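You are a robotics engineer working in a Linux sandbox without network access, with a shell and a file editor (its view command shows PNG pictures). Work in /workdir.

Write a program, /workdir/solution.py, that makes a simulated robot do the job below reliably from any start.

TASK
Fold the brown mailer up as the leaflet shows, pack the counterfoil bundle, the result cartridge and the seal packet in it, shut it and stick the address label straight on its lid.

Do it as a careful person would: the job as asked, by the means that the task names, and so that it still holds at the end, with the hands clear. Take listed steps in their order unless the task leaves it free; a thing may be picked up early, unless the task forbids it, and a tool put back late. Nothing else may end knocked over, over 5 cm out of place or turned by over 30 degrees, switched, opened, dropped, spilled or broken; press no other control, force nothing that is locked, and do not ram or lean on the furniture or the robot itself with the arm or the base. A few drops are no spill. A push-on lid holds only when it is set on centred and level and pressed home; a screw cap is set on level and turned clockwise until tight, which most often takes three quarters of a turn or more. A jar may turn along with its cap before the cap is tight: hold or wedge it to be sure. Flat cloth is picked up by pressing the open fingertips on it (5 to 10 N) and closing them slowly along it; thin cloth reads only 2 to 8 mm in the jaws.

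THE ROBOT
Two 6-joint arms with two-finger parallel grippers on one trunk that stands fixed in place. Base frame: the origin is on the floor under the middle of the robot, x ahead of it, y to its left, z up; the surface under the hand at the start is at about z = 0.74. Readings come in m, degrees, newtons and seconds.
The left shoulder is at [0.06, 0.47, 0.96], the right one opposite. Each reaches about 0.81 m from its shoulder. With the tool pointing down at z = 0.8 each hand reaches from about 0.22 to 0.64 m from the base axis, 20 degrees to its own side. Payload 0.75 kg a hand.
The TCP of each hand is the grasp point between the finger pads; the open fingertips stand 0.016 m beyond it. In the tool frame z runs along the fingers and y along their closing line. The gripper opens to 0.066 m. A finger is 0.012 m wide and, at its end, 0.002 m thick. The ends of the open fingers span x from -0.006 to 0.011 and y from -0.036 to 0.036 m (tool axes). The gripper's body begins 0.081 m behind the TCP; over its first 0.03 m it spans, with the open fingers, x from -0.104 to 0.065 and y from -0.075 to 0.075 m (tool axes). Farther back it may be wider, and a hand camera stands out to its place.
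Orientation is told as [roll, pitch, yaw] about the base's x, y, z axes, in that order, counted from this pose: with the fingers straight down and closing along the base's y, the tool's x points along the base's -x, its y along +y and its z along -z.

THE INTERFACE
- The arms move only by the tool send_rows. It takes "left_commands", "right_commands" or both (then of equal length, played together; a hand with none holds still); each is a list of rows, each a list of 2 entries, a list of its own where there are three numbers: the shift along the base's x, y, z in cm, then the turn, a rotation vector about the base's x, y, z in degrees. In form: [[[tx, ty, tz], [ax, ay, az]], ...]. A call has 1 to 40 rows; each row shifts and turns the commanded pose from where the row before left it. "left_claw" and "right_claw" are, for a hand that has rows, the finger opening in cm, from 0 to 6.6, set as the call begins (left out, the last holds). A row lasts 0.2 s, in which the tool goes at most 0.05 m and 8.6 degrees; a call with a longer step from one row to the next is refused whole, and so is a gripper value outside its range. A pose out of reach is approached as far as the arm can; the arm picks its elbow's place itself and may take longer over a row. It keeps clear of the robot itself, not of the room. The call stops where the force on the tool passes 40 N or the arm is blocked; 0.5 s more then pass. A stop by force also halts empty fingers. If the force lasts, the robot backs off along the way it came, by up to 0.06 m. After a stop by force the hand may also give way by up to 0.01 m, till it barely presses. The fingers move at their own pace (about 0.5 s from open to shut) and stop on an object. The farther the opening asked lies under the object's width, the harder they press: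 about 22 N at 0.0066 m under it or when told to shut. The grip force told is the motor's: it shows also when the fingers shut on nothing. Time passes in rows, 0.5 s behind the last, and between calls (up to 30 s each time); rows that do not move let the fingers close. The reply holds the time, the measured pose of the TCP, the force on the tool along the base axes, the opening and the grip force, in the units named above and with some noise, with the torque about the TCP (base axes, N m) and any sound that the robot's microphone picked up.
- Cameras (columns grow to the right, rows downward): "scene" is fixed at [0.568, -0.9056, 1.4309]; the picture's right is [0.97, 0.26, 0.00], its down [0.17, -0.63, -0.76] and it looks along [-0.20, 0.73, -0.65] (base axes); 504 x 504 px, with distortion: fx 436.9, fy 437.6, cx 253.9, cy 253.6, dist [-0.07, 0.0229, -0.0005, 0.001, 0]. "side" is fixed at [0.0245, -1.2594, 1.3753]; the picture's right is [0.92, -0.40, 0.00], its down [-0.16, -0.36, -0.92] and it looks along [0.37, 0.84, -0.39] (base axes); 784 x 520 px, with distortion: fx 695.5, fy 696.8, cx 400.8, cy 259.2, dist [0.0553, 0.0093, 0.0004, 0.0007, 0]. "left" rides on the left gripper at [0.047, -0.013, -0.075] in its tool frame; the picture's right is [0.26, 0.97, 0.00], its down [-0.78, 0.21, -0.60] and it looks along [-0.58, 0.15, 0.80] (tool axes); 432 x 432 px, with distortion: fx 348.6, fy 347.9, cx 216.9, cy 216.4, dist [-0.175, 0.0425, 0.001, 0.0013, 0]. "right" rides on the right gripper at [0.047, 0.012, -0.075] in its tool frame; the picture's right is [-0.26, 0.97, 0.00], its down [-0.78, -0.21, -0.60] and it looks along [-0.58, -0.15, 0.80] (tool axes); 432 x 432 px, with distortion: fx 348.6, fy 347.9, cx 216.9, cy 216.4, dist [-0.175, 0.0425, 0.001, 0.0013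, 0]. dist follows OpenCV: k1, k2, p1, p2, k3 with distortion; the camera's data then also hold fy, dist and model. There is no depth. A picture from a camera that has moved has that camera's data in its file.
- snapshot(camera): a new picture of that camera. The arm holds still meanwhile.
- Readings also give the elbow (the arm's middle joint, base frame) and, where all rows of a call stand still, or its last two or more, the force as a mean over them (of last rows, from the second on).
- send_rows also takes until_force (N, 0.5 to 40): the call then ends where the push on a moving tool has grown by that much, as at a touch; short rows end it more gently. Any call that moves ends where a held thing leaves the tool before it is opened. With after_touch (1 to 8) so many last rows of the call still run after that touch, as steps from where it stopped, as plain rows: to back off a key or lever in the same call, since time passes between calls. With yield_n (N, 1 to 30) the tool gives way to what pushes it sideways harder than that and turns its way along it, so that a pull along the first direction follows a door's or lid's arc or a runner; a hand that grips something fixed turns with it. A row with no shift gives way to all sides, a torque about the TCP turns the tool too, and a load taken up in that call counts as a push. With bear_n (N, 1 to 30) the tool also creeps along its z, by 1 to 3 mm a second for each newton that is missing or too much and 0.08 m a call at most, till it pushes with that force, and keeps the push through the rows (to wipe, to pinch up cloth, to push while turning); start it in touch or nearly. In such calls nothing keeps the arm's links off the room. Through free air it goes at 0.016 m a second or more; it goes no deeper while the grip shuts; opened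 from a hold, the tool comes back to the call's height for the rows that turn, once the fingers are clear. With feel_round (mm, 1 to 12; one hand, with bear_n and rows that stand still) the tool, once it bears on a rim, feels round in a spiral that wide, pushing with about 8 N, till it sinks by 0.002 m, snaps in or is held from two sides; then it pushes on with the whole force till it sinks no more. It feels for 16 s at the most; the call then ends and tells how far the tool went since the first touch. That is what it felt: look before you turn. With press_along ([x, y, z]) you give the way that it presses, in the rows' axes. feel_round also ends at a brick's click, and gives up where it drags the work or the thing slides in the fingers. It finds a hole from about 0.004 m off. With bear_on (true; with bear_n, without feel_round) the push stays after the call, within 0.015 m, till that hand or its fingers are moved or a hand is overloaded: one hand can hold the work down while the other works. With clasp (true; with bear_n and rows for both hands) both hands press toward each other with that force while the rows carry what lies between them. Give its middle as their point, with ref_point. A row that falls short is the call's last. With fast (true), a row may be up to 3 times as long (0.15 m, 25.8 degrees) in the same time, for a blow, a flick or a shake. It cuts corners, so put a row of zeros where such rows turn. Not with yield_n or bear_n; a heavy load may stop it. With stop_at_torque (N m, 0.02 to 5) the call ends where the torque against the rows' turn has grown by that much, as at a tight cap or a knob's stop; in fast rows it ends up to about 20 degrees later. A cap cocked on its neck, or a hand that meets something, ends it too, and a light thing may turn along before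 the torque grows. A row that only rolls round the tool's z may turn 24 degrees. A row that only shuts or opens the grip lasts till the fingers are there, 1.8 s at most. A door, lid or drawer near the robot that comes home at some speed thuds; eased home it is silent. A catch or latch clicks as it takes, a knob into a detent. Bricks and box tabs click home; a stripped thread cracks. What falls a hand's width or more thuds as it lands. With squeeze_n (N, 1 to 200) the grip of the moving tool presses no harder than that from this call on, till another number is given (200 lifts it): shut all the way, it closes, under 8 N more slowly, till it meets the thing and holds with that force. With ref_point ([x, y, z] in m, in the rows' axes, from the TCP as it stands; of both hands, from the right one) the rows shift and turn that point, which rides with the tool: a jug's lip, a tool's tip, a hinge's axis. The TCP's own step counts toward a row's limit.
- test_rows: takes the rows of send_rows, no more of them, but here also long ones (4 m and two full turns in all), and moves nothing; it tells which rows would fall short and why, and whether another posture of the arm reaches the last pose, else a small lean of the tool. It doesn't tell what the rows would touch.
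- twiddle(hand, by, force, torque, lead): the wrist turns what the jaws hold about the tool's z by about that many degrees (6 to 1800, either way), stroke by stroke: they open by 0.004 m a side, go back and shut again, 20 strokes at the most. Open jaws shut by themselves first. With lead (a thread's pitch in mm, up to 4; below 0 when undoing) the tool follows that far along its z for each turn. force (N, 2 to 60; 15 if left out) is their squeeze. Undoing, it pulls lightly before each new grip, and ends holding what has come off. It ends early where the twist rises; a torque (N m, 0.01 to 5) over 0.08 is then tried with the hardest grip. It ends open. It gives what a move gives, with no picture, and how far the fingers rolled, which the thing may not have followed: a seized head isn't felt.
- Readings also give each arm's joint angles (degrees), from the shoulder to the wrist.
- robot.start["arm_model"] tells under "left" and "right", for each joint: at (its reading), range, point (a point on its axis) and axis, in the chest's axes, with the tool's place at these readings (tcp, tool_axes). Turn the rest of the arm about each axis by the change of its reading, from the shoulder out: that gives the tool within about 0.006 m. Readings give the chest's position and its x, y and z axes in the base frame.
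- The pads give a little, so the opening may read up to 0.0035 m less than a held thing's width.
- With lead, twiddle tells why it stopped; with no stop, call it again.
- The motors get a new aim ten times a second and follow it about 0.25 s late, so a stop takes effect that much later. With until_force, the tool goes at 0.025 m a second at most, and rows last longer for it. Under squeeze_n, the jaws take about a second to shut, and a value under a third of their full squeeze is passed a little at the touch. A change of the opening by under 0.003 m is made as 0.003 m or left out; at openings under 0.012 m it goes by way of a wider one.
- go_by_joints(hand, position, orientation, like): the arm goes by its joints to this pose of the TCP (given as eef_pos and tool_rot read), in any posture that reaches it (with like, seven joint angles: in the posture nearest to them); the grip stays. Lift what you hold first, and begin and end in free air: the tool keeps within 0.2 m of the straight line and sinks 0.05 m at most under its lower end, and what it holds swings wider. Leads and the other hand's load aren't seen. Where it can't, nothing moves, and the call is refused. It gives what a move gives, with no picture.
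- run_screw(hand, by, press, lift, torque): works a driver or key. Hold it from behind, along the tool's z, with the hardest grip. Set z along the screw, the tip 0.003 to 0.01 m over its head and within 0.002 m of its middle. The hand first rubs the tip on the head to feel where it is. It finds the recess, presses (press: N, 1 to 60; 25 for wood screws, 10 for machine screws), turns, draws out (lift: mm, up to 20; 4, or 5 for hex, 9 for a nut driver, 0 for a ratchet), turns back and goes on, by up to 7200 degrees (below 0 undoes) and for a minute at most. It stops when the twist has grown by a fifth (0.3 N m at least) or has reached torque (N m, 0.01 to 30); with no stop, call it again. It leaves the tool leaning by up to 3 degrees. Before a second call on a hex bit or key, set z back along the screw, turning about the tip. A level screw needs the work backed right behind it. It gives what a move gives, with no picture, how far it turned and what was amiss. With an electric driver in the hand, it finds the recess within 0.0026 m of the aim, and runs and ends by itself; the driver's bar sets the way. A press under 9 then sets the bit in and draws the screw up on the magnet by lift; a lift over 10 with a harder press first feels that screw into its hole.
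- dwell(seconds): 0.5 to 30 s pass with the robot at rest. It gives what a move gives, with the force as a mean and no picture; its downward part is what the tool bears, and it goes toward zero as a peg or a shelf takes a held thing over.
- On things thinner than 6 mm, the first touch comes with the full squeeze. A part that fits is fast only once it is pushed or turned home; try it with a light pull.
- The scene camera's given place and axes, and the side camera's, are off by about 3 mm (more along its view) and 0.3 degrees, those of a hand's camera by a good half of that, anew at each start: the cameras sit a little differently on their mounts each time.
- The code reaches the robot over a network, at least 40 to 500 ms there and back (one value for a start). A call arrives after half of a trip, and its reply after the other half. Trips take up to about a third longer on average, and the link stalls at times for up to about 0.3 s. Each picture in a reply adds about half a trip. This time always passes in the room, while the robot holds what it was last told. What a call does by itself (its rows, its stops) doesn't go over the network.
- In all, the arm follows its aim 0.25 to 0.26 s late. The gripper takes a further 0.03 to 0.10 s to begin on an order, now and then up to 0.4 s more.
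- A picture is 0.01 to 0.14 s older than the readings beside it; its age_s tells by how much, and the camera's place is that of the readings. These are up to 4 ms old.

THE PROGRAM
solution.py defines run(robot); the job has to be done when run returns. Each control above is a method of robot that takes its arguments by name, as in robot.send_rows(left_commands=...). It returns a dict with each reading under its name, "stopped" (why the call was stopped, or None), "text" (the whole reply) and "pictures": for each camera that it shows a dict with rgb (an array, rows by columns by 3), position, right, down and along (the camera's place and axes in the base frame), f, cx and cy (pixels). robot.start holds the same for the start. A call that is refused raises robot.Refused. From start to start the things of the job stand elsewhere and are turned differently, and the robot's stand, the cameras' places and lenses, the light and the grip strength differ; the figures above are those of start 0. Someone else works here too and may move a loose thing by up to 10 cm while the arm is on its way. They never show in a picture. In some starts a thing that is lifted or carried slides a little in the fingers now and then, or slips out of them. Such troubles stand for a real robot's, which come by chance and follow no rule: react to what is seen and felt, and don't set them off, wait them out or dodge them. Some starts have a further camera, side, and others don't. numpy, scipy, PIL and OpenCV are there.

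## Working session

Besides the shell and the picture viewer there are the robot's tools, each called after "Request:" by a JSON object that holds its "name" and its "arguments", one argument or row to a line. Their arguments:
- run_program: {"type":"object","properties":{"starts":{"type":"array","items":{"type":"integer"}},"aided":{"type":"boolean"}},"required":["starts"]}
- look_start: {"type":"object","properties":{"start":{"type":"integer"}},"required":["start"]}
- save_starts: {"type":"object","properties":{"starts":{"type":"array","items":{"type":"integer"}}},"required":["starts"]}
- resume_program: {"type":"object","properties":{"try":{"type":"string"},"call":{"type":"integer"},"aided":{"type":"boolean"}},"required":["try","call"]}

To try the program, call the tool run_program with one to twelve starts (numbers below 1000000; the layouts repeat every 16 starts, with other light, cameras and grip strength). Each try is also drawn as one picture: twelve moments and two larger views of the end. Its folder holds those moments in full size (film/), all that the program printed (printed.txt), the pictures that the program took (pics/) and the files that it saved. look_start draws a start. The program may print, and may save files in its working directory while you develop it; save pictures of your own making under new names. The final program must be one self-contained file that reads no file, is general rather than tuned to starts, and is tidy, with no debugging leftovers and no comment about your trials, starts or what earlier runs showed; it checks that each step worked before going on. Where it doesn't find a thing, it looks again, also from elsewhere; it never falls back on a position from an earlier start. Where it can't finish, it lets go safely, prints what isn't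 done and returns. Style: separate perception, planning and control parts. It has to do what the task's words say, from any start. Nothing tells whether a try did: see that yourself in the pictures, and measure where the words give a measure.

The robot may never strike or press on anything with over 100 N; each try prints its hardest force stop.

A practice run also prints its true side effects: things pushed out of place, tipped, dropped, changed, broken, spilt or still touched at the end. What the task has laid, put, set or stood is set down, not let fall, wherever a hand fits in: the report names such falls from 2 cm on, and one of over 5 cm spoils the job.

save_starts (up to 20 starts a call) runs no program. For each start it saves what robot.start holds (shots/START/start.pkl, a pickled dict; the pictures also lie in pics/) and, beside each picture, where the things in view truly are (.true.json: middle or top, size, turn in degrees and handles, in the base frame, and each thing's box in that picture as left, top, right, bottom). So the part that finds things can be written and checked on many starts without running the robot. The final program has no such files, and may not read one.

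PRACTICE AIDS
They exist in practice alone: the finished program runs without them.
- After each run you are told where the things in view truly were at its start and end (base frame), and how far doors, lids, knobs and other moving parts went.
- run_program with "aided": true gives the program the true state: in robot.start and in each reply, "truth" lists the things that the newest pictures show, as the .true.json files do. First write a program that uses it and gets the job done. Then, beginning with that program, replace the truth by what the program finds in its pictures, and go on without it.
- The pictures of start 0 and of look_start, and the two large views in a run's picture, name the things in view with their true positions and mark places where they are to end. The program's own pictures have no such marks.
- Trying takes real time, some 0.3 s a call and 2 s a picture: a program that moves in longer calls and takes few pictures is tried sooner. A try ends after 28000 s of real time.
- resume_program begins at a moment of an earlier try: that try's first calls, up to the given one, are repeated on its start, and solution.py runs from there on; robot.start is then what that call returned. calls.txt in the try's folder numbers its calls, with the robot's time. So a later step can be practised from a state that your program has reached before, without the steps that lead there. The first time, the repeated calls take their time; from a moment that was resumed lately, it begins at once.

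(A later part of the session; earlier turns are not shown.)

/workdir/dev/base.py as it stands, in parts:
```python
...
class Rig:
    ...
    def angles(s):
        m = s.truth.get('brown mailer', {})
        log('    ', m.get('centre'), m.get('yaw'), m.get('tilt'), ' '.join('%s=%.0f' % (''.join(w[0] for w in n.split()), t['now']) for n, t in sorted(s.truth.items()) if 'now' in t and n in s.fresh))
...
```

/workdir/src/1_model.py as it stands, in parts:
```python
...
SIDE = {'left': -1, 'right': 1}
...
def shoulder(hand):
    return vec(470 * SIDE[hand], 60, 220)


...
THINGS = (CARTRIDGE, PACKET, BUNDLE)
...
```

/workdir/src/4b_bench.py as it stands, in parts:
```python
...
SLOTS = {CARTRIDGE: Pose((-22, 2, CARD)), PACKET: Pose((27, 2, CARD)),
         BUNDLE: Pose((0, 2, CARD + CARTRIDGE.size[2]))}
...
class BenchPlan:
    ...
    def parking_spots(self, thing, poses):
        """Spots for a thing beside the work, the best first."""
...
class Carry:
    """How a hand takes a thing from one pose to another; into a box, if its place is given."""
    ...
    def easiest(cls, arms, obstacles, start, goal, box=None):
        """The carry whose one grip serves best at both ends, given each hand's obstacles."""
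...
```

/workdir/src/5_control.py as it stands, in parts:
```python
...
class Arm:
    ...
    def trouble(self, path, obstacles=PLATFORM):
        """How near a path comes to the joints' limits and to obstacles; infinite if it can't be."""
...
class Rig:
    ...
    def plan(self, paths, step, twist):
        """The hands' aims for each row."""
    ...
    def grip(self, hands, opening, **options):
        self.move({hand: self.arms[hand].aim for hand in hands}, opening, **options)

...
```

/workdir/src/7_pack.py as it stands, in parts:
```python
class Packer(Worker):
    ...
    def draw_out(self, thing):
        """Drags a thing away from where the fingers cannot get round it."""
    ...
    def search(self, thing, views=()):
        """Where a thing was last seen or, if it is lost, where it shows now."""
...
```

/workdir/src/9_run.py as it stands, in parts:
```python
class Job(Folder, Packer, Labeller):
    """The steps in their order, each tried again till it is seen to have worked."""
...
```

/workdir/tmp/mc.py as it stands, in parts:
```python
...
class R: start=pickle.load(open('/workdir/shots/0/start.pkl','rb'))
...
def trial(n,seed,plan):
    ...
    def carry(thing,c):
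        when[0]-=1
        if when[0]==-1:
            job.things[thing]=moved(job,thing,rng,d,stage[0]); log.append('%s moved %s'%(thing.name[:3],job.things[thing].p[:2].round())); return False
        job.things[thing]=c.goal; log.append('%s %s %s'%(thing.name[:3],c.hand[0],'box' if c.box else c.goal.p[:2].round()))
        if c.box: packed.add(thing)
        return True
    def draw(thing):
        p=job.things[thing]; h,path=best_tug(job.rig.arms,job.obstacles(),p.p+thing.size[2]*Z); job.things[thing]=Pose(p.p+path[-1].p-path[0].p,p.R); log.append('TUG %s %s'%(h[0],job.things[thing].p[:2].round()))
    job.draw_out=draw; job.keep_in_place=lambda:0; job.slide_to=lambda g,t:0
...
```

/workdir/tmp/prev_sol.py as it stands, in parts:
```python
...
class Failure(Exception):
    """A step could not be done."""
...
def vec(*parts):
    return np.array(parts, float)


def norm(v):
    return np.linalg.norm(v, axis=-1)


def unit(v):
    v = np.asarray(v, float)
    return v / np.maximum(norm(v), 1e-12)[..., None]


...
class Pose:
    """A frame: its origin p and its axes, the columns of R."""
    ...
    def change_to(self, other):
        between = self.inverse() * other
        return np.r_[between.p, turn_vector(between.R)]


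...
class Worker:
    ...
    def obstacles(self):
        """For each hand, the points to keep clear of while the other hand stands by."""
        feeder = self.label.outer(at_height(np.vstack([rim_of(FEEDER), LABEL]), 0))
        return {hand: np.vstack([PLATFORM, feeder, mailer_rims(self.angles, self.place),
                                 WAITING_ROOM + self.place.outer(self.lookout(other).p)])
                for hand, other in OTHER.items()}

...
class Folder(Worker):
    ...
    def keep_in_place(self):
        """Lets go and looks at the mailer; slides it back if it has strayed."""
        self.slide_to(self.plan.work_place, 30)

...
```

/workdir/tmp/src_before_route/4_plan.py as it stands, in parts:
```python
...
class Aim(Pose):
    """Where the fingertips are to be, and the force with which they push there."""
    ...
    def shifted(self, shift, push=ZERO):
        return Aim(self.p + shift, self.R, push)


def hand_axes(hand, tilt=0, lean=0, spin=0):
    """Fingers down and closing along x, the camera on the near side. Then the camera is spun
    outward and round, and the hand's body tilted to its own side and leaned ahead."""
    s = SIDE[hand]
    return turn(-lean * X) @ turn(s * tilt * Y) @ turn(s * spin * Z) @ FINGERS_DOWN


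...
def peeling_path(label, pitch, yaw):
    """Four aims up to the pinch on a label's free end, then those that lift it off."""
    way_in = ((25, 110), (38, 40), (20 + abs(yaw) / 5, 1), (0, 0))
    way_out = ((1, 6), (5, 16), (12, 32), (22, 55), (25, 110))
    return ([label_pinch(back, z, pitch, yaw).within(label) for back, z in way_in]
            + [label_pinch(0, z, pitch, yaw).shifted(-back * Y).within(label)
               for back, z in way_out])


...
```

Request:
{"name": "resume_program", "arguments": {
  "try": "097_start138",
  "call": 314,
  "aided": true
}}

```text
start 138: the program ran to its end; ended at 860 s after 79 calls; force stops 0; side effects: none; picture: runs/100_start138/film.png
truly, at the start (base frame, m): brown mailer middle [0.316, -0.02, 0.741], turned -115.0 degrees; counterfoil bundle middle [0.254, 0.283, 0.748], turned 102.0 degrees; brown mailer inside top [0.32, -0.022, 0.743], turned -115.0 degrees; result cartridge middle [0.361, 0.35, 0.748], turned 107.0 degrees; seal packet middle [0.476, 0.249, 0.748], turned 10.0 degrees; address label middle [0.409, -0.392, 0.815], turned -93.0 degrees; brown mailer right back ear middle [0.346, -0.153, 0.741], turned to 0.0 degrees (shut 90.0, open 0.0); brown mailer back wall middle [0.393, -0.056, 0.741], turned to -0.0 degrees (shut 90.0, open 0.0); brown mailer right outer wall middle [0.265, -0.13, 0.741], turned to -0.0 degrees (shut 90.0, open 0.0); brown mailer right wall top middle [0.25, -0.163, 0.741], turned to -0.0 degrees (shut 90.0, open 0.0); brown mailer right lid wing middle [0.424, -0.182, 0.741], turned to 0.0 degrees (shut 90.0, open 0.0); brown mailer lid middle [0.467, -0.09, 0.741], turned to -0.0 degrees (shut 90.0, open 0.0); brown mailer right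 front ear middle [0.196, -0.083, 0.741], turned to -0.0 degrees (shut 90.0, open 0.0); brown mailer front wall middle [0.24, 0.015, 0.741], turned to 0.0 degrees (shut 90.0, open 0.0); brown mailer right inner wall middle [0.235, -0.194, 0.741], turned to -0.0 degrees (shut 90.0, open 0.0); brown mailer left inner wall middle [0.397, 0.154, 0.741], turned to -0.0 degrees (shut 90.0, open 0.0)
truly, at the end (base frame, m): brown mailer middle [0.38, 0.004, 0.741], turned -91.0 degrees; counterfoil bundle middle [0.384, 0.004, 0.768], turned -2.0 degrees; brown mailer inside top [0.384, 0.004, 0.743], turned -91.0 degrees; result cartridge middle [0.382, 0.033, 0.751], turned -4.0 degrees; seal packet middle [0.383, -0.02, 0.751], turned -1.0 degrees; address label middle [0.409, -0.392, 0.815], turned -93.0 degrees; brown mailer right lid wing middle [0.431, -0.098, 0.856], turned to 0.1 degrees (shut 90.0, open 0.0); brown mailer right wall top middle [0.378, -0.082, 0.806], turned to 93.3 degrees (shut 90.0, open 0.0); brown mailer right front ear middle [0.349, -0.081, 0.773], turned to 89.4 degrees (shut 90.0, open 0.0); brown mailer right outer wall middle [0.378, -0.085, 0.774], turned to 89.6 degrees (shut 90.0, open 0.0); brown mailer right inner wall middle [0.379, -0.078, 0.774], turned to 86.1 degrees (shut 90.0, open 0.0); brown mailer right back ear middle [0.408, -0.082, 0.773], turned to 89.4 degrees (shut 90.0, open 0.0); brown mailer left lid wing middle [0.435, 0.103, 0.856], turned to 0.1 degrees (shut 90.0, open 0.0); brown mailer lid middle [0.433, 0.003, 0.856], turned to -0.0 degrees (shut 90.0, open 0.0); brown mailer tuck flap middle [0.434, 0.003, 0.935], turned to -0.0 degrees (shut 90.0, open 0.0); brown mailer left wall top middle [0.382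, 0.089, 0.806], turned to 94.8 degrees (shut 90.0, open 0.0)
truly, parts that move: brown mailer right back ear turns from 90 (shut) to 0 (open) degrees: 0 at the start, 0 to 89.4 on the way, 89.4 at the end; brown mailer back wall turns from 90 (shut) to 0 (open) degrees: -0 at the start, -0 to 89.4 on the way, 89.4 at the end; brown mailer right outer wall turns from 90 (shut) to 0 (open) degrees: -0 at the start, -0 to 89.6 on the way, 89.6 at the end; brown mailer right wall top turns from 90 (shut) to 0 (open) degrees: -0 at the start, -0 to 93.3 on the way, 93.3 at the end; brown mailer right lid wing turns from 90 (shut) to 0 (open) degrees: 0 at the start, 0 to 0.1 on the way, 0.1 at the end; brown mailer lid turns from 90 (shut) to 0 (open) degrees: -0 at the start, -0 to -0 on the way, -0 at the end; brown mailer right front ear turns from 90 (shut) to 0 (open) degrees: -0 at the start, -0 to 89.4 on the way, 89.4 at the end; brown mailer front wall turns from 90 (shut) to 0 (open) degrees: 0 at the start, 0 to 89.4 on the way, 89.4 at the end
```

```bash
cd /workdir; grep -e draw_out -e EXC runs/100*/log.txt | cut -c1-120; ./build x4; time timeout 300 python3 -m cProfile -s cumtime tmp/mc.py "[10]" 3 690 | head -30 | cut -c1-150
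```

```text
EXC Failure('enough') [('f', 2521), ('flaps', 2539)]
real	5m0.015s
user	4m54.748s
sys	0m0.293s
```

```bash
cd /workdir; timeout -s INT 100 python3 tmp/mc.py "[10]" 1 690 2>&1 | tail -22 | cut -c1-150; cat > dev/x5.py <<'E'
def pack_things(job):
    job.keep_in_place()
    for t in THINGS: job.draw_out(t)
    raise Failure('enough')
Job.pack_things=pack_things
E
./res 097_start138 pack_things "x4 x5"
```

```text
    ok,log=trial(n,seed,plan); bad+=not ok
           ~~~~~^^^^^^^^^^^^^
  File "/workdir/tmp/mc.py", line 34, in trial
    job.pack_things(); return True,log
    ~~~~~~~~~~~~~~~^^
  File "<string>", line 2400, in pack_things
  File "<string>", line 1370, in insist
  File "<string>", line 2181, in pack
  File "<string>", line 1370, in insist
  File "<string>", line 2159, in park
  File "<string>", line 1050, in easiest
  File "<string>", line 1187, in trouble
  File "<string>", line 1156, in rows_needed
  File "<string>", line 1152, in way_to
  File "<string>", line 1142, in reach
  File "<string>", line 1133, in posture
  File "<string>", line 190, in joint_angles
  File "<string>", line 37, in norm
    return sqrt(add.reduce(s, axis=axis, keepdims=keepdims))
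                ~~~~~~~~~~^^^^^^^^^^^^^^^^^^^^^^^^^^^^^^^^^
KeyboardInterrupt
== pack_things at call 314
```

Request:
{"name": "resume_program", "arguments": {
  "try": "097_start138",
  "call": 314,
  "aided": true
}}

```text
start 138: the program ran to its end; ended at 765 s after 29 calls; force stops 0; side effects: none; picture: runs/101_start138/film.png
truly, at the start (base frame, m): brown mailer middle [0.316, -0.02, 0.741], turned -115.0 degrees; counterfoil bundle middle [0.254, 0.283, 0.748], turned 102.0 degrees; brown mailer inside top [0.32, -0.022, 0.743], turned -115.0 degrees; result cartridge middle [0.361, 0.35, 0.748], turned 107.0 degrees; seal packet middle [0.476, 0.249, 0.748], turned 10.0 degrees; address label middle [0.409, -0.392, 0.815], turned -93.0 degrees; brown mailer right back ear middle [0.346, -0.153, 0.741], turned to 0.0 degrees (shut 90.0, open 0.0); brown mailer back wall middle [0.393, -0.056, 0.741], turned to -0.0 degrees (shut 90.0, open 0.0); brown mailer right outer wall middle [0.265, -0.13, 0.741], turned to -0.0 degrees (shut 90.0, open 0.0); brown mailer right wall top middle [0.25, -0.163, 0.741], turned to -0.0 degrees (shut 90.0, open 0.0); brown mailer right lid wing middle [0.424, -0.182, 0.741], turned to 0.0 degrees (shut 90.0, open 0.0); brown mailer lid middle [0.467, -0.09, 0.741], turned to -0.0 degrees (shut 90.0, open 0.0); brown mailer right front ear middle [0.196, -0.083, 0.741], turned to -0.0 degrees (shut 90.0, open 0.0); brown mailer front wall middle [0.24, 0.015, 0.741], turned to 0.0 degrees (shut 90.0, open 0.0); brown mailer right inner wall middle [0.235, -0.194, 0.741], turned to -0.0 degrees (shut 90.0, open 0.0); brown mailer left inner wall middle [0.397, 0.154, 0.741], turned to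 -0.0 degrees (shut 90.0, open 0.0)
truly, at the end (base frame, m): brown mailer middle [0.38, 0.004, 0.742], turned -91.0 degrees; counterfoil bundle middle [0.305, 0.294, 0.748], turned 101.0 degrees; result cartridge middle [0.402, 0.324, 0.748], turned 109.0 degrees; seal packet middle [0.465, 0.288, 0.748], turned 15.0 degrees; address label middle [0.409, -0.392, 0.815], turned -93.0 degrees; brown mailer right lid wing middle [0.431, -0.098, 0.856], turned to 0.1 degrees (shut 90.0, open 0.0); brown mailer right wall top middle [0.378, -0.081, 0.806], turned to 93.3 degrees (shut 90.0, open 0.0); label feeder middle [0.454, -0.394, 0.777], turned -93.0 degrees; brown mailer right outer wall middle [0.378, -0.084, 0.774], turned to 89.6 degrees (shut 90.0, open 0.0); brown mailer right inner wall middle [0.378, -0.077, 0.774], turned to 86.1 degrees (shut 90.0, open 0.0); brown mailer right back ear middle [0.407, -0.082, 0.773], turned to 89.4 degrees (shut 90.0, open 0.0); brown mailer lid middle [0.433, 0.003, 0.856], turned to -0.0 degrees (shut 90.0, open 0.0); brown mailer tuck flap middle [0.434, 0.003, 0.935], turned to -0.0 degrees (shut 90.0, open 0.0); brown mailer front wall middle [0.328, 0.005, 0.774], turned to 89.3 degrees (shut 90.0, open 0.0); brown mailer back wall middle [0.432, 0.003, 0.774], turned to 89.3 degrees (shut 90.0, open 0.0); brown mailer left wall top middle [0.382, 0.089, 0.806], turned to 94.8 degrees (shut 90.0, open 0.0)
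truly, parts that move: brown mailer right back ear turns from 90 (shut) to 0 (open) degrees: 0 at the start, 0 to 89.4 on the way, 89.4 at the end; brown mailer back wall turns from 90 (shut) to 0 (open) degrees: -0 at the start, -0 to 89.3 on the way, 89.3 at the end; brown mailer right outer wall turns from 90 (shut) to 0 (open) degrees: -0 at the start, -0 to 89.6 on the way, 89.6 at the end; brown mailer right wall top turns from 90 (shut) to 0 (open) degrees: -0 at the start, -0 to 93.3 on the way, 93.3 at the end; brown mailer right lid wing turns from 90 (shut) to 0 (open) degrees: 0 at the start, 0 to 0.1 on the way, 0.1 at the end; brown mailer lid turns from 90 (shut) to 0 (open) degrees: -0 at the start, -0 to -0 on the way, -0 at the end; brown mailer right front ear turns from 90 (shut) to 0 (open) degrees: -0 at the start, -0 to 89.4 on the way, 89.4 at the end; brown mailer front wall turns from 90 (shut) to 0 (open) degrees: 0 at the start, 0 to 89.3 on the way, 89.3 at the end
```

```bash
cd /workdir; grep -e draw_out -e EXC -e find_th runs/101*/log.txt | cut -c1-150
```

```text
321 draw_out |L -344,-23,17 e-2,-3,0 F-1,-1,13 w12 | 
322 draw_out |L -313,22,17 e-4,-1,0 F-4,-6,13 w12 | lbe=89 rc=-318,405,8,-163,0
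323 draw_out |L -310,22,93 e0,0,1 F1,0,-4 w12 | 
   .. find_thing ('result', '-317,410,-73')
329 draw_out |L -263,115,16 e-1,-2,0 F-2,-4,14 w12 | 
330 draw_out |L -287,71,16 e0,1,0 F3,7,1 w12 | rc=-324,402,8,-161,0 sp=-288,465,8,105,0
331 draw_out |L -290,69,92 e-3,-1,1 F1,0,-4 w12 | 
   .. find_thing ('seal p', '-288,469,16')
337 draw_out |L -281,-127,16 e-1,-2,0 F-1,-2,18 w12 | 
338 draw_out |L -293,-77,16 e1,-5,0 F-1,-6,9 w12 | cb=-294,304,8,-169,0
339 draw_out |L -295,-73,91 e0,-1,0 F1,0,-4 w12 | 
   .. find_thing ('counte', '-292,310,-80')
EXC Failure('enough') [('f', 2521), ('pack_things', 2542)]
```

```bash
cd /workdir; sed -i 's/if c.box: packed.add(thing)/if c.box: packed.add(thing); job.things[thing]=None/' tmp/mc.py; ./build x4; (timeout 560 python3 tmp/mc.py "[10,12,4,6,5]" 20 690 > tmp/mcA.txt 2>&1 &  timeout 560 python3 tmp/mc.py "[14,13,0,7,11]" 20 690 > tmp/mcB.txt 2>&1; wait); cat tmp/mcA.txt tmp/mcB.txt | tr -s ' ' | tr -d '.' | cut -c1-230
```

```text
layout 10 bad 0 7 s
layout 12 bad 0 2 s
layout 4 bad 0 2 s
6 6 False res l [-190 560]; cou l [-230 280]; sea moved [ 17 539]; there is no room for the seal packet
layout 14 bad 0 4 s
layout 13 bad 0 7 s
layout 0 bad 0 12 s
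layout 7 bad 0 14 s
layout 11 bad 0 6 s
```

```bash
cd /workdir; ./ed 4b <<'E'
def best_tug(arms, obstacles, top):
    """The hand, and its path, to drag a thing by its top toward where it is easy to grip."""
=====
def best_tug(arms, obstacles, top, way):
    """The hand, and its path, to drag a thing along a way by its top."""
#####
        way = unit((320 * SIDE[hand], 400, top[2]) - top)

=====

E
./ed 7 <<'E'
        """Drags a thing away from where the fingers cannot get round it."""
        pose = self.search(thing)
        hand, path = best_tug(self.rig.arms, self.obstacles(), pose.p + thing.size[2] * Z)
=====
        """Drags a thing that cannot be carried off toward where it is easy to grip."""
        pose = self.search(thing)
        easy = vec(320 if pose.p[0] > 150 else -320, 400, 0)
        hand, path = best_tug(self.rig.arms, self.obstacles(), pose.p + thing.size[2] * Z,
                              unit(easy - pose.p))
#####
        if not Carry.easiest(arms, now, pose, pose):
.....
        raise Failure(f'there is no room for the {thing.name}')
=====
        for spot in islice(self.plan.parking_spots(thing, lying), 600):
            if (norm(pose.change_to(spot)) > 20 and (carry := Carry.easiest(arms, now, pose, spot))
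                    and Carry.easiest(arms, later, spot, box * SLOTS[thing], box)):
                return self.carry(thing, carry)
        self.draw_out(thing)
        return False
E
./ed 0 <<'E'
from itertools import product
=====
from itertools import islice, product
E
sed -i 's/p.p+thing.size\[2\]\*Z); job.things/p.p+thing.size[2]*Z,unit(vec(320 if p.p[0]>150 else -320,400,0)-p.p)); job.things/' tmp/mc.py
sed -i 's/ok,log=trial(n,seed,plan); bad+=not ok/t1=time.time(); ok,log=trial(n,seed,plan); bad+=not ok; log.append("%ds"%(time.time()-t1))/' tmp/mc.py
grep -n "def best_tug" -A9 src/4b_bench.py; ./build x4; (timeout 560 python3 tmp/mc.py "[6,5,10,12,4]" 30 690 > tmp/mcA.txt 2>&1 &  timeout 560 python3 tmp/mc.py "[1,2,3,8,9,15,14,13,0,7,11]" 30 690 > tmp/mcB.txt 2>&1; wait); cat tmp/mcA.txt tmp/mcB.txt | tr -s ' ' | tr -d '.' | cut -c1-230
```

```text
78:def best_tug(arms, obstacles, top, way):
79-    """The hand, and its path, to drag a thing along a way by its top."""
80-    def path(hand, lean, spin):
81-        spot = Aim(top, hand_axes(hand, 0, lean, spin))
82-        way = unit((320 * SIDE[hand], 400, top[2]) - top)
83-        return [spot.shifted(along * way + z * Z, -force * Z) for along, z, force in (
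84-            (6, 75, 0), (6, 12, 0), (6, 0, 7), (60, 0, 7), (60, 12, 0), (60, 75, 0))]
85-
86-    costs = {(hand, lean, spin):
87-             arms[hand].trouble(path(hand, lean, spin), obstacles[hand]) + (lean / 30)**2
6 0 False res l [-190 560]; TUG l [-178 349]; TUG l [-229 367]; TUG l [-280 386]; TUG l [-331 404]; TUG l [-280 386]; TUG l [-331 404]; "park" did not work in 6 tries; 109s
6 1 False res l [-190 560]; TUG l [-178 349]; TUG l [-229 367]; TUG l [-280 386]; TUG l [-331 404]; TUG l [-280 386]; TUG l [-331 404]; "park" did not work in 6 tries; 107s
6 2 False res l [-190 560]; TUG l [-178 349]; TUG l [-229 367]; TUG l [-280 386]; TUG l [-331 404]; TUG l [-280 386]; TUG l [-331 404]; "park" did not work in 6 tries; 108s
6 3 False res l [-190 560]; TUG l [-178 349]; TUG l [-229 367]; TUG l [-280 386]; TUG l [-331 404]; TUG l [-280 386]; TUG l [-331 404]; "park" did not work in 6 tries; 107s
6 4 False res l [-190 560]; TUG l [-178 349]; TUG l [-229 367]; TUG l [-280 386]; TUG l [-331 404]; TUG l [-280 386]; TUG l [-331 404]; "park" did not work in 6 tries; 109s
layout 1 bad 0 21 s
layout 2 bad 0 77 s
layout 3 bad 0 11 s
8 0 True res l [-250 280]; cou l [-180 620]; TUG l [-185 454]; sea l [-220 520]; res l box; sea l box; cou l box; 20s
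8 1 True res l [-250 280]; cou l [-180 620]; TUG l [-185 454]; sea moved [-126 531]; TUG l [-171 500]; sea l [-220 520]; res l box; sea l box; cou l box; 40s
8 2 True res l [-250 280]; cou l [-180 620]; TUG l [-185 454]; sea l [-220 520]; res l box; sea moved [-199 470]; sea l box; cou l box; 20s
8 3 True res l [-250 280]; cou l [-180 620]; TUG l [-185 454]; sea l [-220 520]; res l box; sea moved [-204 472]; sea l box; cou l box; 20s
8 4 True res l [-250 280]; cou l [-180 620]; TUG l [-185 454]; sea l [-220 520]; res moved [-183 270]; res l box; sea l box; cou l box; 20s
8 5 True res l [-250 280]; cou l [-180 620]; TUG l [-185 454]; sea l [-220 520]; res moved [-199 298]; res l box; sea l box; cou l box; 20s
8 6 True res l [-250 280]; cou l [-180 620]; TUG l [-185 454]; sea moved [-126 450]; TUG l [-179 436]; sea l [-220 520]; res l box; sea l box; cou l box; 45s
8 7 True res l [-250 280]; cou l [-180 620]; TUG l [-185 454]; sea l [-220 520]; res l box; sea moved [-205 428]; sea l box; cou l box; 20s
8 8 True res l [-250 280]; cou l [-180 620]; TUG l [-185 454]; sea l [-220 520]; res moved [-204 317]; res l box; sea l box; cou l box; 20s
8 9 True res l [-250 280]; cou l [-180 620]; TUG l [-185 454]; sea moved [-228 422]; sea l [-220 520]; res l box; sea l box; cou l box; 21s
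8 10 True res l [-250 280]; cou l [-180 620]; TUG l [-185 454]; sea l [-220 520]; res moved [-191 356]; res l box; sea l box; cou l box; 20s
8 11 True res moved [-243 302]; res l [-250 280]; cou l [-180 620]; TUG l [-185 454]; sea l [-220 520]; res l box; sea l box; cou l box; 20s
8 12 True res l [-250 280]; cou l [-180 620]; TUG l [-185 454]; sea l [-220 520]; res moved [-214 370]; res l box; sea l box; cou l box; 20s
8 13 True res l [-250 280]; cou l [-180 620]; TUG l [-185 454]; sea l [-220 520]; res l box; sea moved [-186 436]; sea l [-240 280]; sea l box; cou l box; 20s
8 14 True res moved [-206 287]; res l [-250 280]; cou l [-180 620]; TUG l [-185 454]; sea l [-220 520]; res l box; sea l box; cou l box; 21s
8 15 True res l [-250 280]; cou l [-180 620]; TUG l [-185 454]; sea l [-220 520]; res l box; sea moved [-229 476]; sea l box; cou l box; 20s
8 16 True res l [-250 280]; cou l [-180 620]; TUG l [-185 454]; sea moved [-133 490]; TUG l [-182 466]; sea l [-220 520]; res l box; sea l box; cou l box; 39s
8 17 True res l [-250 280]; cou l [-180 620]; TUG l [-185 454]; sea l [-220 520]; res moved [-237 338]; res l box; sea l box; cou l box; 20s
```

```bash
cd /workdir; sed -i '/way = unit((320 \* SIDE\[hand\], 400, top\[2\]) - top)/d' src/4b_bench.py; ./ed 7 <<'E'
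        for spot in islice(self.plan.parking_spots(thing, lying), 600):
.....
        self.draw_out(thing)
        return False
=====
        if Carry.easiest(arms, now, pose, pose):
            for spot in self.plan.parking_spots(thing, lying):
                if (norm(pose.change_to(spot)) > 20
                        and Carry.easiest(arms, later, spot, box * SLOTS[thing], box)
                        and (carry := Carry.easiest(arms, now, pose, spot))):
                    return self.carry(thing, carry)
        self.draw_out(thing)
        return False
E
./ed 0 <<'E'
from itertools import islice, product
=====
from itertools import product
E
./build x4; (timeout 570 python3 tmp/mc.py "[6,5,10,12,4]" 20 690 > tmp/mcA.txt 2>&1 &  timeout 570 python3 tmp/mc.py "[8,9,15,14,13,0,7,11,1,2,3]" 25 690 > tmp/mcB.txt 2>&1; wait); cat tmp/mcA.txt tmp/mcB.txt | tr -s ' ' | tr -d '.' | cut -c1-230
```

```text
6 6 False res l [-190 560]; cou l [-230 280]; sea moved [ 17 539]; a thing to pack lies out of reach; 103s
8 0 True res l [-250 280]; TUG l [-177 548]; cou l [-190 580]; sea l [-220 500]; res l box; sea l box; cou l box; 139s
8 1 True res l [-250 280]; TUG l [-177 548]; cou l [-190 580]; sea moved [-76 551]; TUG l [-122 522]; sea l [-220 500]; res l box; sea l box; cou l box; 259s
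8 2 True res l [-250 280]; TUG l [-177 548]; cou l [-190 580]; sea l [-220 500]; res l box; sea moved [-199 450]; sea l box; cou l box; 125s
```

```bash
cd /workdir; ./ed 4b <<'E'
def best_tug(arms, obstacles, top, way):
.....
    best = min(costs, key=costs.get)
=====
def way_out(pose):
    """The direction from a thing to where it would be easy to grip."""
    return unit((320 if pose.p[0] > 150 else -320, 400, 0) - pose.p)


def best_tug(arms, obstacles, thing, pose):
    """The hand, and its path, to drag a thing some way out by its top."""
    def path(hand, *angles):
        top = Aim(pose.p + thing.size[2] * Z, hand_axes(hand, *angles))
        return [top.shifted(along * way_out(pose) + z * Z, -force * Z) for along, z, force in (
            (6, 75, 0), (6, 12, 0), (6, 0, 7), (60, 0, 7), (60, 12, 0), (60, 75, 0))]

    costs = {(hand, *angles): arms[hand].trouble(path(hand, *angles), obstacles[hand])
             + (norm(angles[:2]) / 30)**2
             for hand, *angles in product(SIDE, (0, 15, 30), range(-50, 21, 10), (0, 180))}
    best = min(costs, key=costs.get)
#####
        for hand, tilt, lean, *ends in product(SIDE, (0, 8, -8), leans, starts, goals):
=====
        hands = [hand for hand in SIDE if norm([start.p, goal.p] - shoulder(hand)).max() < 750]
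        for hand, tilt, lean, *ends in product(hands, (0, 8, -8), leans, starts, goals):
E
./ed 7 <<'E'
        pose = self.search(thing)
        easy = vec(320 if pose.p[0] > 150 else -320, 400, 0)
.....
                              unit(easy - pose.p))
=====
        hand, path = best_tug(self.rig.arms, self.obstacles(), thing, self.search(thing))
#####
        if Carry.easiest(arms, now, pose, pose):
=====
        if Carry.easiest(arms, now, pose, Pose(pose.p + 50 * way_out(pose), pose.R)):
E
sed -i 's/way_in, way_out/way_in, way_off/; s/    way_out = ((1, 6)/    way_off = ((1, 6)/; s/for back, z in way_out\]/for back, z in way_off]/' src/4_plan.py; grep -n "way_o" src/4_plan.py
./build x4; timeout 280 python3 -m cProfile -s cumtime tmp/mc.py "[8]" 1 690 | head -32 | cut -c1-150
```

```text
62:    way_off = ((1, 6), (5, 16), (12, 32), (22, 55), (25, 110))
65:               for back, z in way_off])
layout 8 bad 0 29 s
         20645477 function calls (20630290 primitive calls) in 30.092 seconds

   Ordered by: cumulative time

   ncalls  tottime  percall  cumtime  percall filename:lineno(function)
    397/1    0.040    0.000   30.093   30.093 {built-in method builtins.exec}
        1    0.000    0.000   30.093   30.093 mc.py:1(<module>)
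        1    0.000    0.000   29.352   29.352 mc.py:15(trial)
        7    0.000    0.000   29.350    4.193 <string>:1372(insist)
        1    0.000    0.000   29.188   29.188 <string>:2359(make_room)
        3    0.012    0.004   29.187    9.729 <string>:2152(park)
     1943    0.104    0.000   28.837    0.015 <string>:1043(easiest)
     8173    0.453    0.000   26.796    0.003 <string>:1185(trouble)
    89298    4.140    0.000    8.169    0.000 <string>:922(hand_clearance)
    71618    0.097    0.000    6.988    0.000 <string>:182(tcp_pose)
    71618    1.803    0.000    6.892    0.000 <string>:169(arm_chain)
    17978    0.108    0.000    6.329    0.000 <string>:1152(way_to)
    80712    0.269    0.000    5.930    0.000 <string>:1136(posture)
   916016    0.851    0.000    5.298    0.000 <string>:57(turn)
     8989    0.346    0.000    4.863    0.001 <string>:1165(aims_to)
   358173    0.250    0.000    4.756    0.000 <string>:36(norm)
    80714    1.445    0.000    4.731    0.000 <string>:186(joint_angles)
   358173    1.265    0.000    4.469    0.000 _linalg.py:2623(norm)
   916016    4.325    0.000    4.325    0.000 {Rodrigues}
     8989    0.070    0.000    3.536    0.000 <string>:1160(rows_needed)
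   608480    3.304    0.000    3.304    0.000 {method 'reduce' of 'numpy.ufunc' objects}
    26967    0.014    0.000    2.901    0.000 <string>:1132(aim)
    26967    0.035    0.000    2.887    0.000 <string>:1120(tips_at)
    26967    0.036    0.000    2.735    0.000 <string>:472(tcp)
   766592    2.025    0.000    2.320    0.000 <string>:80(__mul__)
    19077    0.474    0.000    1.627    0.000 <string>:62(turn_vector)
```

```bash
cd /workdir && ls && wc -l src/*.py && cat tmp/mc.py && cat build
```

```text
__pycache__
build
dev
ed
lg
mk.sh
mockall
pics
res
runs
shots
solution.py
src
st
start0
tmp
   142 src/0_head.py
   127 src/1_model.py
   267 src/2_see.py
   104 src/3_track.py
   154 src/3b_things.py
    80 src/4_plan.py
   201 src/4b_bench.py
   246 src/5_control.py
   714 src/6_job.py
   157 src/7_pack.py
   143 src/8_label.py
   107 src/9_run.py
  2442 total
exec(open('/workdir/dev/lib.py').read())
D={**pickle.load(open('/workdir/tmp/mc0.pkl','rb')),**pickle.load(open('/workdir/tmp/mc1.pkl','rb'))}
#

class R: start=pickle.load(open('/workdir/shots/0/start.pkl','rb'))
def moved(job,thing,rng,d,stage):
    p=job.things[thing]
    others=[q.outer(footprint(o,10)) for o,q in job.things.items() if q and o!=thing]
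    mailer=job.place.outer(at_height(BLANK if stage=='room' else rectangle(-100,100,-62,62),0))
    ok=depth_in(d['bare']&~cells_within(mailer,*others))
    for _ in range(200):
        q=Pose(p.p+rng.uniform(35,100)*np.r_[cos_sin(rng.uniform(0,360)),0],p.R)
        if not lack(ok,q.outer(rim_of(footprint(thing)))[:,:2],8) and min(norm((q.p-shoulder(h))[:2]) for h in SIDE)<float(sys.argv[3]): return q
    return p
def trial(n,seed,plan):
    d=D[n]; rng=np.random.default_rng(seed); job=Job(R); job.rig.calibration.joints=d['joints']
    job.place,job.label,job.plan=Pose(*d['blank']),Pose(*d['label']),plan
    job.things={t:Pose(*d['things'][t.name]) for t in THINGS}; log=[]; when=[-1 if seed==0 else rng.integers(0,5)]; stage=['room']; packed=set()
    def carry(thing,c):
        when[0]-=1
        if when[0]==-1:
            job.things[thing]=moved(job,thing,rng,d,stage[0]); log.append('%s moved %s'%(thing.name[:3],job.things[thing].p[:2].round())); return False
        job.things[thing]=c.goal; log.append('%s %s %s'%(thing.name[:3],c.hand[0],'box' if c.box else c.goal.p[:2].round()))
        if c.box: packed.add(thing); job.things[thing]=None
        return True
    def draw(thing):
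        p=job.things[thing]; h,path=best_tug(job.rig.arms,job.obstacles(),p.p+thing.size[2]*Z,unit(vec(320 if p.p[0]>150 else -320,400,0)-p.p)); job.things[thing]=Pose(p.p+path[-1].p-path[0].p,p.R); log.append('TUG %s %s'%(h[0],job.things[thing].p[:2].round()))
    job.draw_out=draw; job.keep_in_place=lambda:0; job.slide_to=lambda g,t:0
    job.carry=carry; job.lies_in_box=lambda t:t in packed; job.survey=lambda:True; job.rig.anchor=lambda h:0; job.locate=lambda *a:0
    try:
        job.make_room(); stage[0]='pack'; job.place=plan.work_place
        job.angles.update({'front wall':90,'back wall':90,**{f'{s} {e} ear':90 for s in SIDE for e in('front','back')}})
        for s in SIDE: job.angles.update(zip(side_panels(s),(90,94,85.5)))
        job.pack_things(); return True,log
    except Failure as e: return False,log+[str(e)]
if __name__=='__main__':
  for n in eval(sys.argv[1]):
    d=D[n]; plan=BenchPlan(d['bare'],Pose(*d['label']),Pose(*d['blank'])); t=time.time(); bad=0
    for seed in range(int(sys.argv[2])):
        t1=time.time(); ok,log=trial(n,seed,plan); bad+=not ok; log.append("%ds"%(time.time()-t1))
        if not ok or 'TUG' in ''.join(log): print(n,seed,ok,'; '.join(log),flush=True)
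    print('layout',n,'bad',bad,round(time.time()-t),'s',flush=True)
#!/bin/bash
cd /workdir; if [ -z "$1" ]; then cat src/*.py > solution.py; else cat src/*.py dev/harness.py $(for a in "$@"; do echo dev/$a.py; done) > solution.py; fi; python3 -m py_compile solution.py
```

```bash
cd /workdir && cat src/4b_bench.py
```

```text
# --------------------------------------------------------------------------------------------
# Planning: where on the bench to fold, and where to put things that are in the way
# --------------------------------------------------------------------------------------------

FINGER_ROOM = vec(*mirrored([(80, 285), (145, 200), (145, 115), (172, 105), (175, 62), (235, 58),
                             (258, 20), (258, -35), (235, -58), (175, -62), (170, -110),
                             (90, -145)]))
HAND_ROOM = vec(*mirrored([(75, 277), (135, 190), (140, 110), (225, 95), (228, 20), (320, 12),
                           (320, -32), (265, -75), (135, -115)]))
SCOOP_SPOTS = vec(*mirrored([(143, 74), (236, -10), (60, -51)]))
FRONT_SPOTS = vec(*mirrored([(45, -122)]))
ON_BLANK = at_height(mirrored([(0, 165), (95, 165), (110, 85),
                               (150, 15), (108, -82), (45, -95)]), 0)
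ON_LID = at_height(mirrored([(68, 0)]), 63)
WAITING_ROOM = np.mgrid[-120:121:40, -120:121:40, -20:221:40].reshape(3, -1).T  # of an idle hand
SLOTS = {CARTRIDGE: Pose((-22, 2, CARD)), PACKET: Pose((27, 2, CARD)),
         BUNDLE: Pose((0, 2, CARD + CARTRIDGE.size[2]))}
LABEL_SPOT = Pose((22, 0, 67))
HALF_TURN = Pose.flat(0, 0, 180)


def laid(points, places):
    """The points of a plane shape, laid at each of the places (x, y, yaw)."""
    x, y, yaw = np.moveaxis(np.asarray(places, float)[..., None, :], -1, 0)
    (c, n), (u, v) = cos_sin(yaw), np.asarray(points).T[:2]
    return np.stack([x + c * u - n * v, y + n * u + c * v], -1)


def rim_of(outline):
    return np.vstack([outline, along_edges(outline, 15)[0]])


def depth_in(cells):
    """How far each cell of the map lies inside a region; negative outside it."""
    return MAP_CELL * (distance_transform_edt(cells) - distance_transform_edt(~cells))


def lack(depth, points, margin):
    """The cost of points that lie less deep in a region than they should."""
    return np.maximum(0, margin - sample(depth, (points - MAP[0, 0]) / MAP_CELL).min(-1))**2 / 16


def mailer_rims(angles, place):
    poses = panel_poses(angles, place)
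    return np.vstack([poses[name].outer(points[::3]) for name, (points, _) in RIMS.items()])


def hand_clearance(aim, points):
    local = aim.inner(points)[:, None]
    return norm(np.maximum(0,
                           np.maximum(HAND_BLOCKS[:, 0] - local, local - HAND_BLOCKS[:, 1]))).min()


def best_drag(arm, spots, start, goal):
    """The path on which a hand presses on one of the mailer's spots and drags it toward a goal."""
    twist = np.clip(wrapped(goal.yaw - start.yaw), -50, 50)

    def path(spot, tilt):
        def at(part, height, push=ZERO):
            frame = Pose(start.p + part * (goal.p - start.p), turn((part - .5) * twist * Z))
            return Aim(frame.outer(spot + height * Z), frame.R @ hand_axes(arm.hand, tilt), push)

        return ([at(0, 85), at(0, 14), at(0, 4, -9 * Z)]
                + [at(part, 4, 5 * unit(at(part + .01, 4).p - at(part, 4).p) - 9 * Z)
                   for part in (.02, .25, .5, .75, 1)] + [at(1, 12), at(1, 60)])

    def cost(choice):
        (x, y, _), tilt = choice
        leverage = SIDE[arm.hand] * x - .7 * abs(y - 10)
        return arm.trouble(path(*choice)) + (tilt / 30)**2 - leverage / 25

    spots = spots @ turn((start.yaw + twist / 2) * Z).T
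    own_side = SIDE[arm.hand] * spots[:, 0]
    return path(*min(product(spots[own_side >= min(50, own_side.max())], (10, 22, 36, 45)),
                     key=cost))


def way_out(pose):
    """The direction from a thing to where it would be easy to grip."""
    return unit((320 if pose.p[0] > 150 else -320, 400, 0) - pose.p)


def best_tug(arms, obstacles, thing, pose):
    """The hand, and its path, to drag a thing some way out by its top."""
    def path(hand, *angles):
        top = Aim(pose.p + thing.size[2] * Z, hand_axes(hand, *angles))
        return [top.shifted(along * way_out(pose) + z * Z, -force * Z) for along, z, force in (
            (6, 75, 0), (6, 12, 0), (6, 0, 7), (60, 0, 7), (60, 12, 0), (60, 75, 0))]

    costs = {(hand, *angles): arms[hand].trouble(path(hand, *angles), obstacles[hand])
             + (norm(angles[:2]) / 30)**2
             for hand, *angles in product(SIDE, (0, 15, 30), range(-50, 21, 10), (0, 180))}
    best = min(costs, key=costs.get)
    if costs[best] == np.inf:
        raise Failure('a thing to pack lies out of reach')
    return best[0], path(*best)


class BenchPlan:
    """The place at which the front wall is raised, the blank's route to it, and the place for
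    the rest of the work."""

    def __init__(self, bare, label, blank):
        feeder, sheet = (label.outer(at_height(outline, 0)) for outline in (FEEDER, LABEL))
        standing = cells_within(feeder) | (~bare & (np.cumsum(bare, 0) > 0))
        self.on_bench, self.free = depth_in(bare), depth_in(~standing)
        self.off_feeder = depth_in(~cells_within(feeder, sheet))
        self.front_place = self.best_place(vec(0, 402, 0), 105, 386, FRONT_SPOTS, BLANK)
        self.work_place = self.best_place(vec(0, 372, 0), 60, 332, SCOOP_SPOTS, HAND_ROOM)
        way = self.best_way(blank)
        passed = np.linspace(way[:-1], way[1:], 12).reshape(-1, 3)
        self.aside = depth_in(~cells_within(*laid(BLANK, passed), *laid(
            FINGER_ROOM, np.linspace(self.front_place.p, self.work_place.p, 4))))

    def best_place(self, wanted, sideways, nearest, spots, room):
        places = np.mgrid[-sideways:sideways + 1:5, nearest:wanted[1] + 25:4, 0:1].reshape(3, -1).T
        cost = (norm((places - wanted) / (50, 30, 1))**2
                + lack(self.on_bench, laid(spots, places), 6)
                + lack(self.free, laid(rim_of(BLANK), places), 5)
                + lack(self.off_feeder, laid(rim_of(room), places), 14))
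        return Pose.flat(*places[cost.argmin()])

    def best_way(self, blank):
        """The stops (x, y, yaw) of a slide to the front place that keeps off all that stands."""
        def margin_from(end):
            there = sample(self.free, (laid(rim_of(BLANK), end) - MAP[0, 0]) / MAP_CELL).min()
            return np.minimum(21, there + norm((passed - end) * (1, 1, 3)) / 5)

        start, goal = vec(*blank.p[:2], blank.yaw), self.front_place.p
        vias = np.mgrid[-120:121:20, 300:441:20, 0:1.1:.25].reshape(3, -1).T * (1, 1, start[2])
        vias = np.vstack([goal, vias])
        passed = np.vstack([np.linspace(start, vias, 21)[1:], np.linspace(vias, goal, 21)[1:]])
        margin = np.minimum(margin_from(start), margin_from(goal))
        cost = (lack(self.free, laid(rim_of(BLANK), passed), margin).max(0)
                + lack(self.on_bench, laid([(-95, 0), (95, 0)], vias * (1, 1, 0)), 30)
                + (norm(vias - start) + norm(vias - goal)) / 100 + 1.5 * (vias != goal).any(1))
        ends = [start, vias[cost.argmin()], goal][:3 if cost.argmin() else 2]
        return np.vstack([start] + [np.linspace(a, b, 2 + int(abs(b[2] - a[2]) / 48))[1:]
                                    for a, b in zip(ends, ends[1:])])

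    def in_the_way(self, thing, pose):
        return lack(self.aside, pose.outer(rim_of(footprint(thing)))[:, :2], 6) > 0

    def parking_spots(self, thing, poses):
        """Spots for a thing beside the work, the best first."""
        spots = np.mgrid[-500:501:10, 230:681:10, 0:180:15].reshape(3, -1).T
        spots = spots[sample(self.aside, (spots[:, :2] - MAP[0, 0]) / MAP_CELL) > 20]
        others = [pose.outer(footprint(other, 8))
                  for other, pose in poses.items() if other != thing]
        rims = laid(rim_of(footprint(thing)), spots)
        cost = (lack(self.aside, rims, 18) + 2 * lack(self.on_bench, rims, 14)
                + lack(self.free, rims, 50) / 20
                + lack(depth_in(~cells_within(*others)), rims, 24)
                + lack(self.off_feeder, rims, 100) / 10
                + norm(spots[:, :2] - poses[thing].p[:2]) / 100
                + abs(wrapped(spots[:, 2] - poses[thing].yaw, 180)) / 200)
        return (Pose.flat(*spots[k]) for k in np.argsort(cost) if cost[k] < 20)


class Carry:
    """How a hand takes a thing from one pose to another; into a box, if its place is given."""

    def __init__(self, hand, tilt, lean, start, goal, box):
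        self.hand, self.start, self.goal, self.box = hand, start, goal, box
        self.catch = Aim((4 + abs(tilt) / 4) * Z, hand_axes(hand, tilt, lean, 180))
        self.grip = Aim(self.catch.p, hand_axes(hand, 0, lean, 180))
        self.put = self.grip.within(goal)

    @classmethod
    def easiest(cls, arms, obstacles, start, goal, box=None):
        """The carry whose one grip serves best at both ends, given each hand's obstacles."""
        leans = (-15, -19) if box else (0, -15, 15, -30, 30)
        starts, goals = [start, start * HALF_TURN], [goal] if box else [goal, goal * HALF_TURN]
        best, least = None, np.inf
        hands = [hand for hand in SIDE if norm([start.p, goal.p] - shoulder(hand)).max() < 750]
        for hand, tilt, lean, *ends in product(hands, (0, 8, -8), leans, starts, goals):
            carry, cost = cls(hand, tilt, lean, *ends, box), (lean / 30)**2 + (tilt / 8)**2
            path = [carry.over_start(75), carry.over_start(0)] + carry.path()
            if min(aim.outer(KNUCKLES)[:, 1].min() for aim in path[1:]) < PLATFORM[:, 1].max() + 9:
                continue
            if cost < least and (cost := cost + arms[hand].trouble(path, obstacles[hand])) < least:
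                best, least = carry, cost
        return best

    def over_start(self, height):
        """The aim so high over the thing from which the hand's camera sees all of it."""
        return self.catch.shifted(height * vec(0, .25, 1)).within(self.start)

    def round_the_lid(self, height=32):
        if not self.box:
            return []
        s, (x, y, _) = SIDE[self.hand], self.box.inner(self.start.p)
        behind = Aim(self.box.outer((s * max(s * x, 270), y - 30, height)), self.over_start(0).R)
        return [behind] * int(y > 40) + [Aim(self.box.outer((250 * s, -15, height)), self.put.R)]

    def path(self):
        """The low way from the start to over the goal, or to the side of the box."""
        end = self.box.outer((165 * SIDE[self.hand], -5, 32)) if self.box else self.put.p + 28 * Z
        return [self.over_start(0).shifted(28 * Z)] + self.round_the_lid() + [Aim(end, self.put.R)]
```

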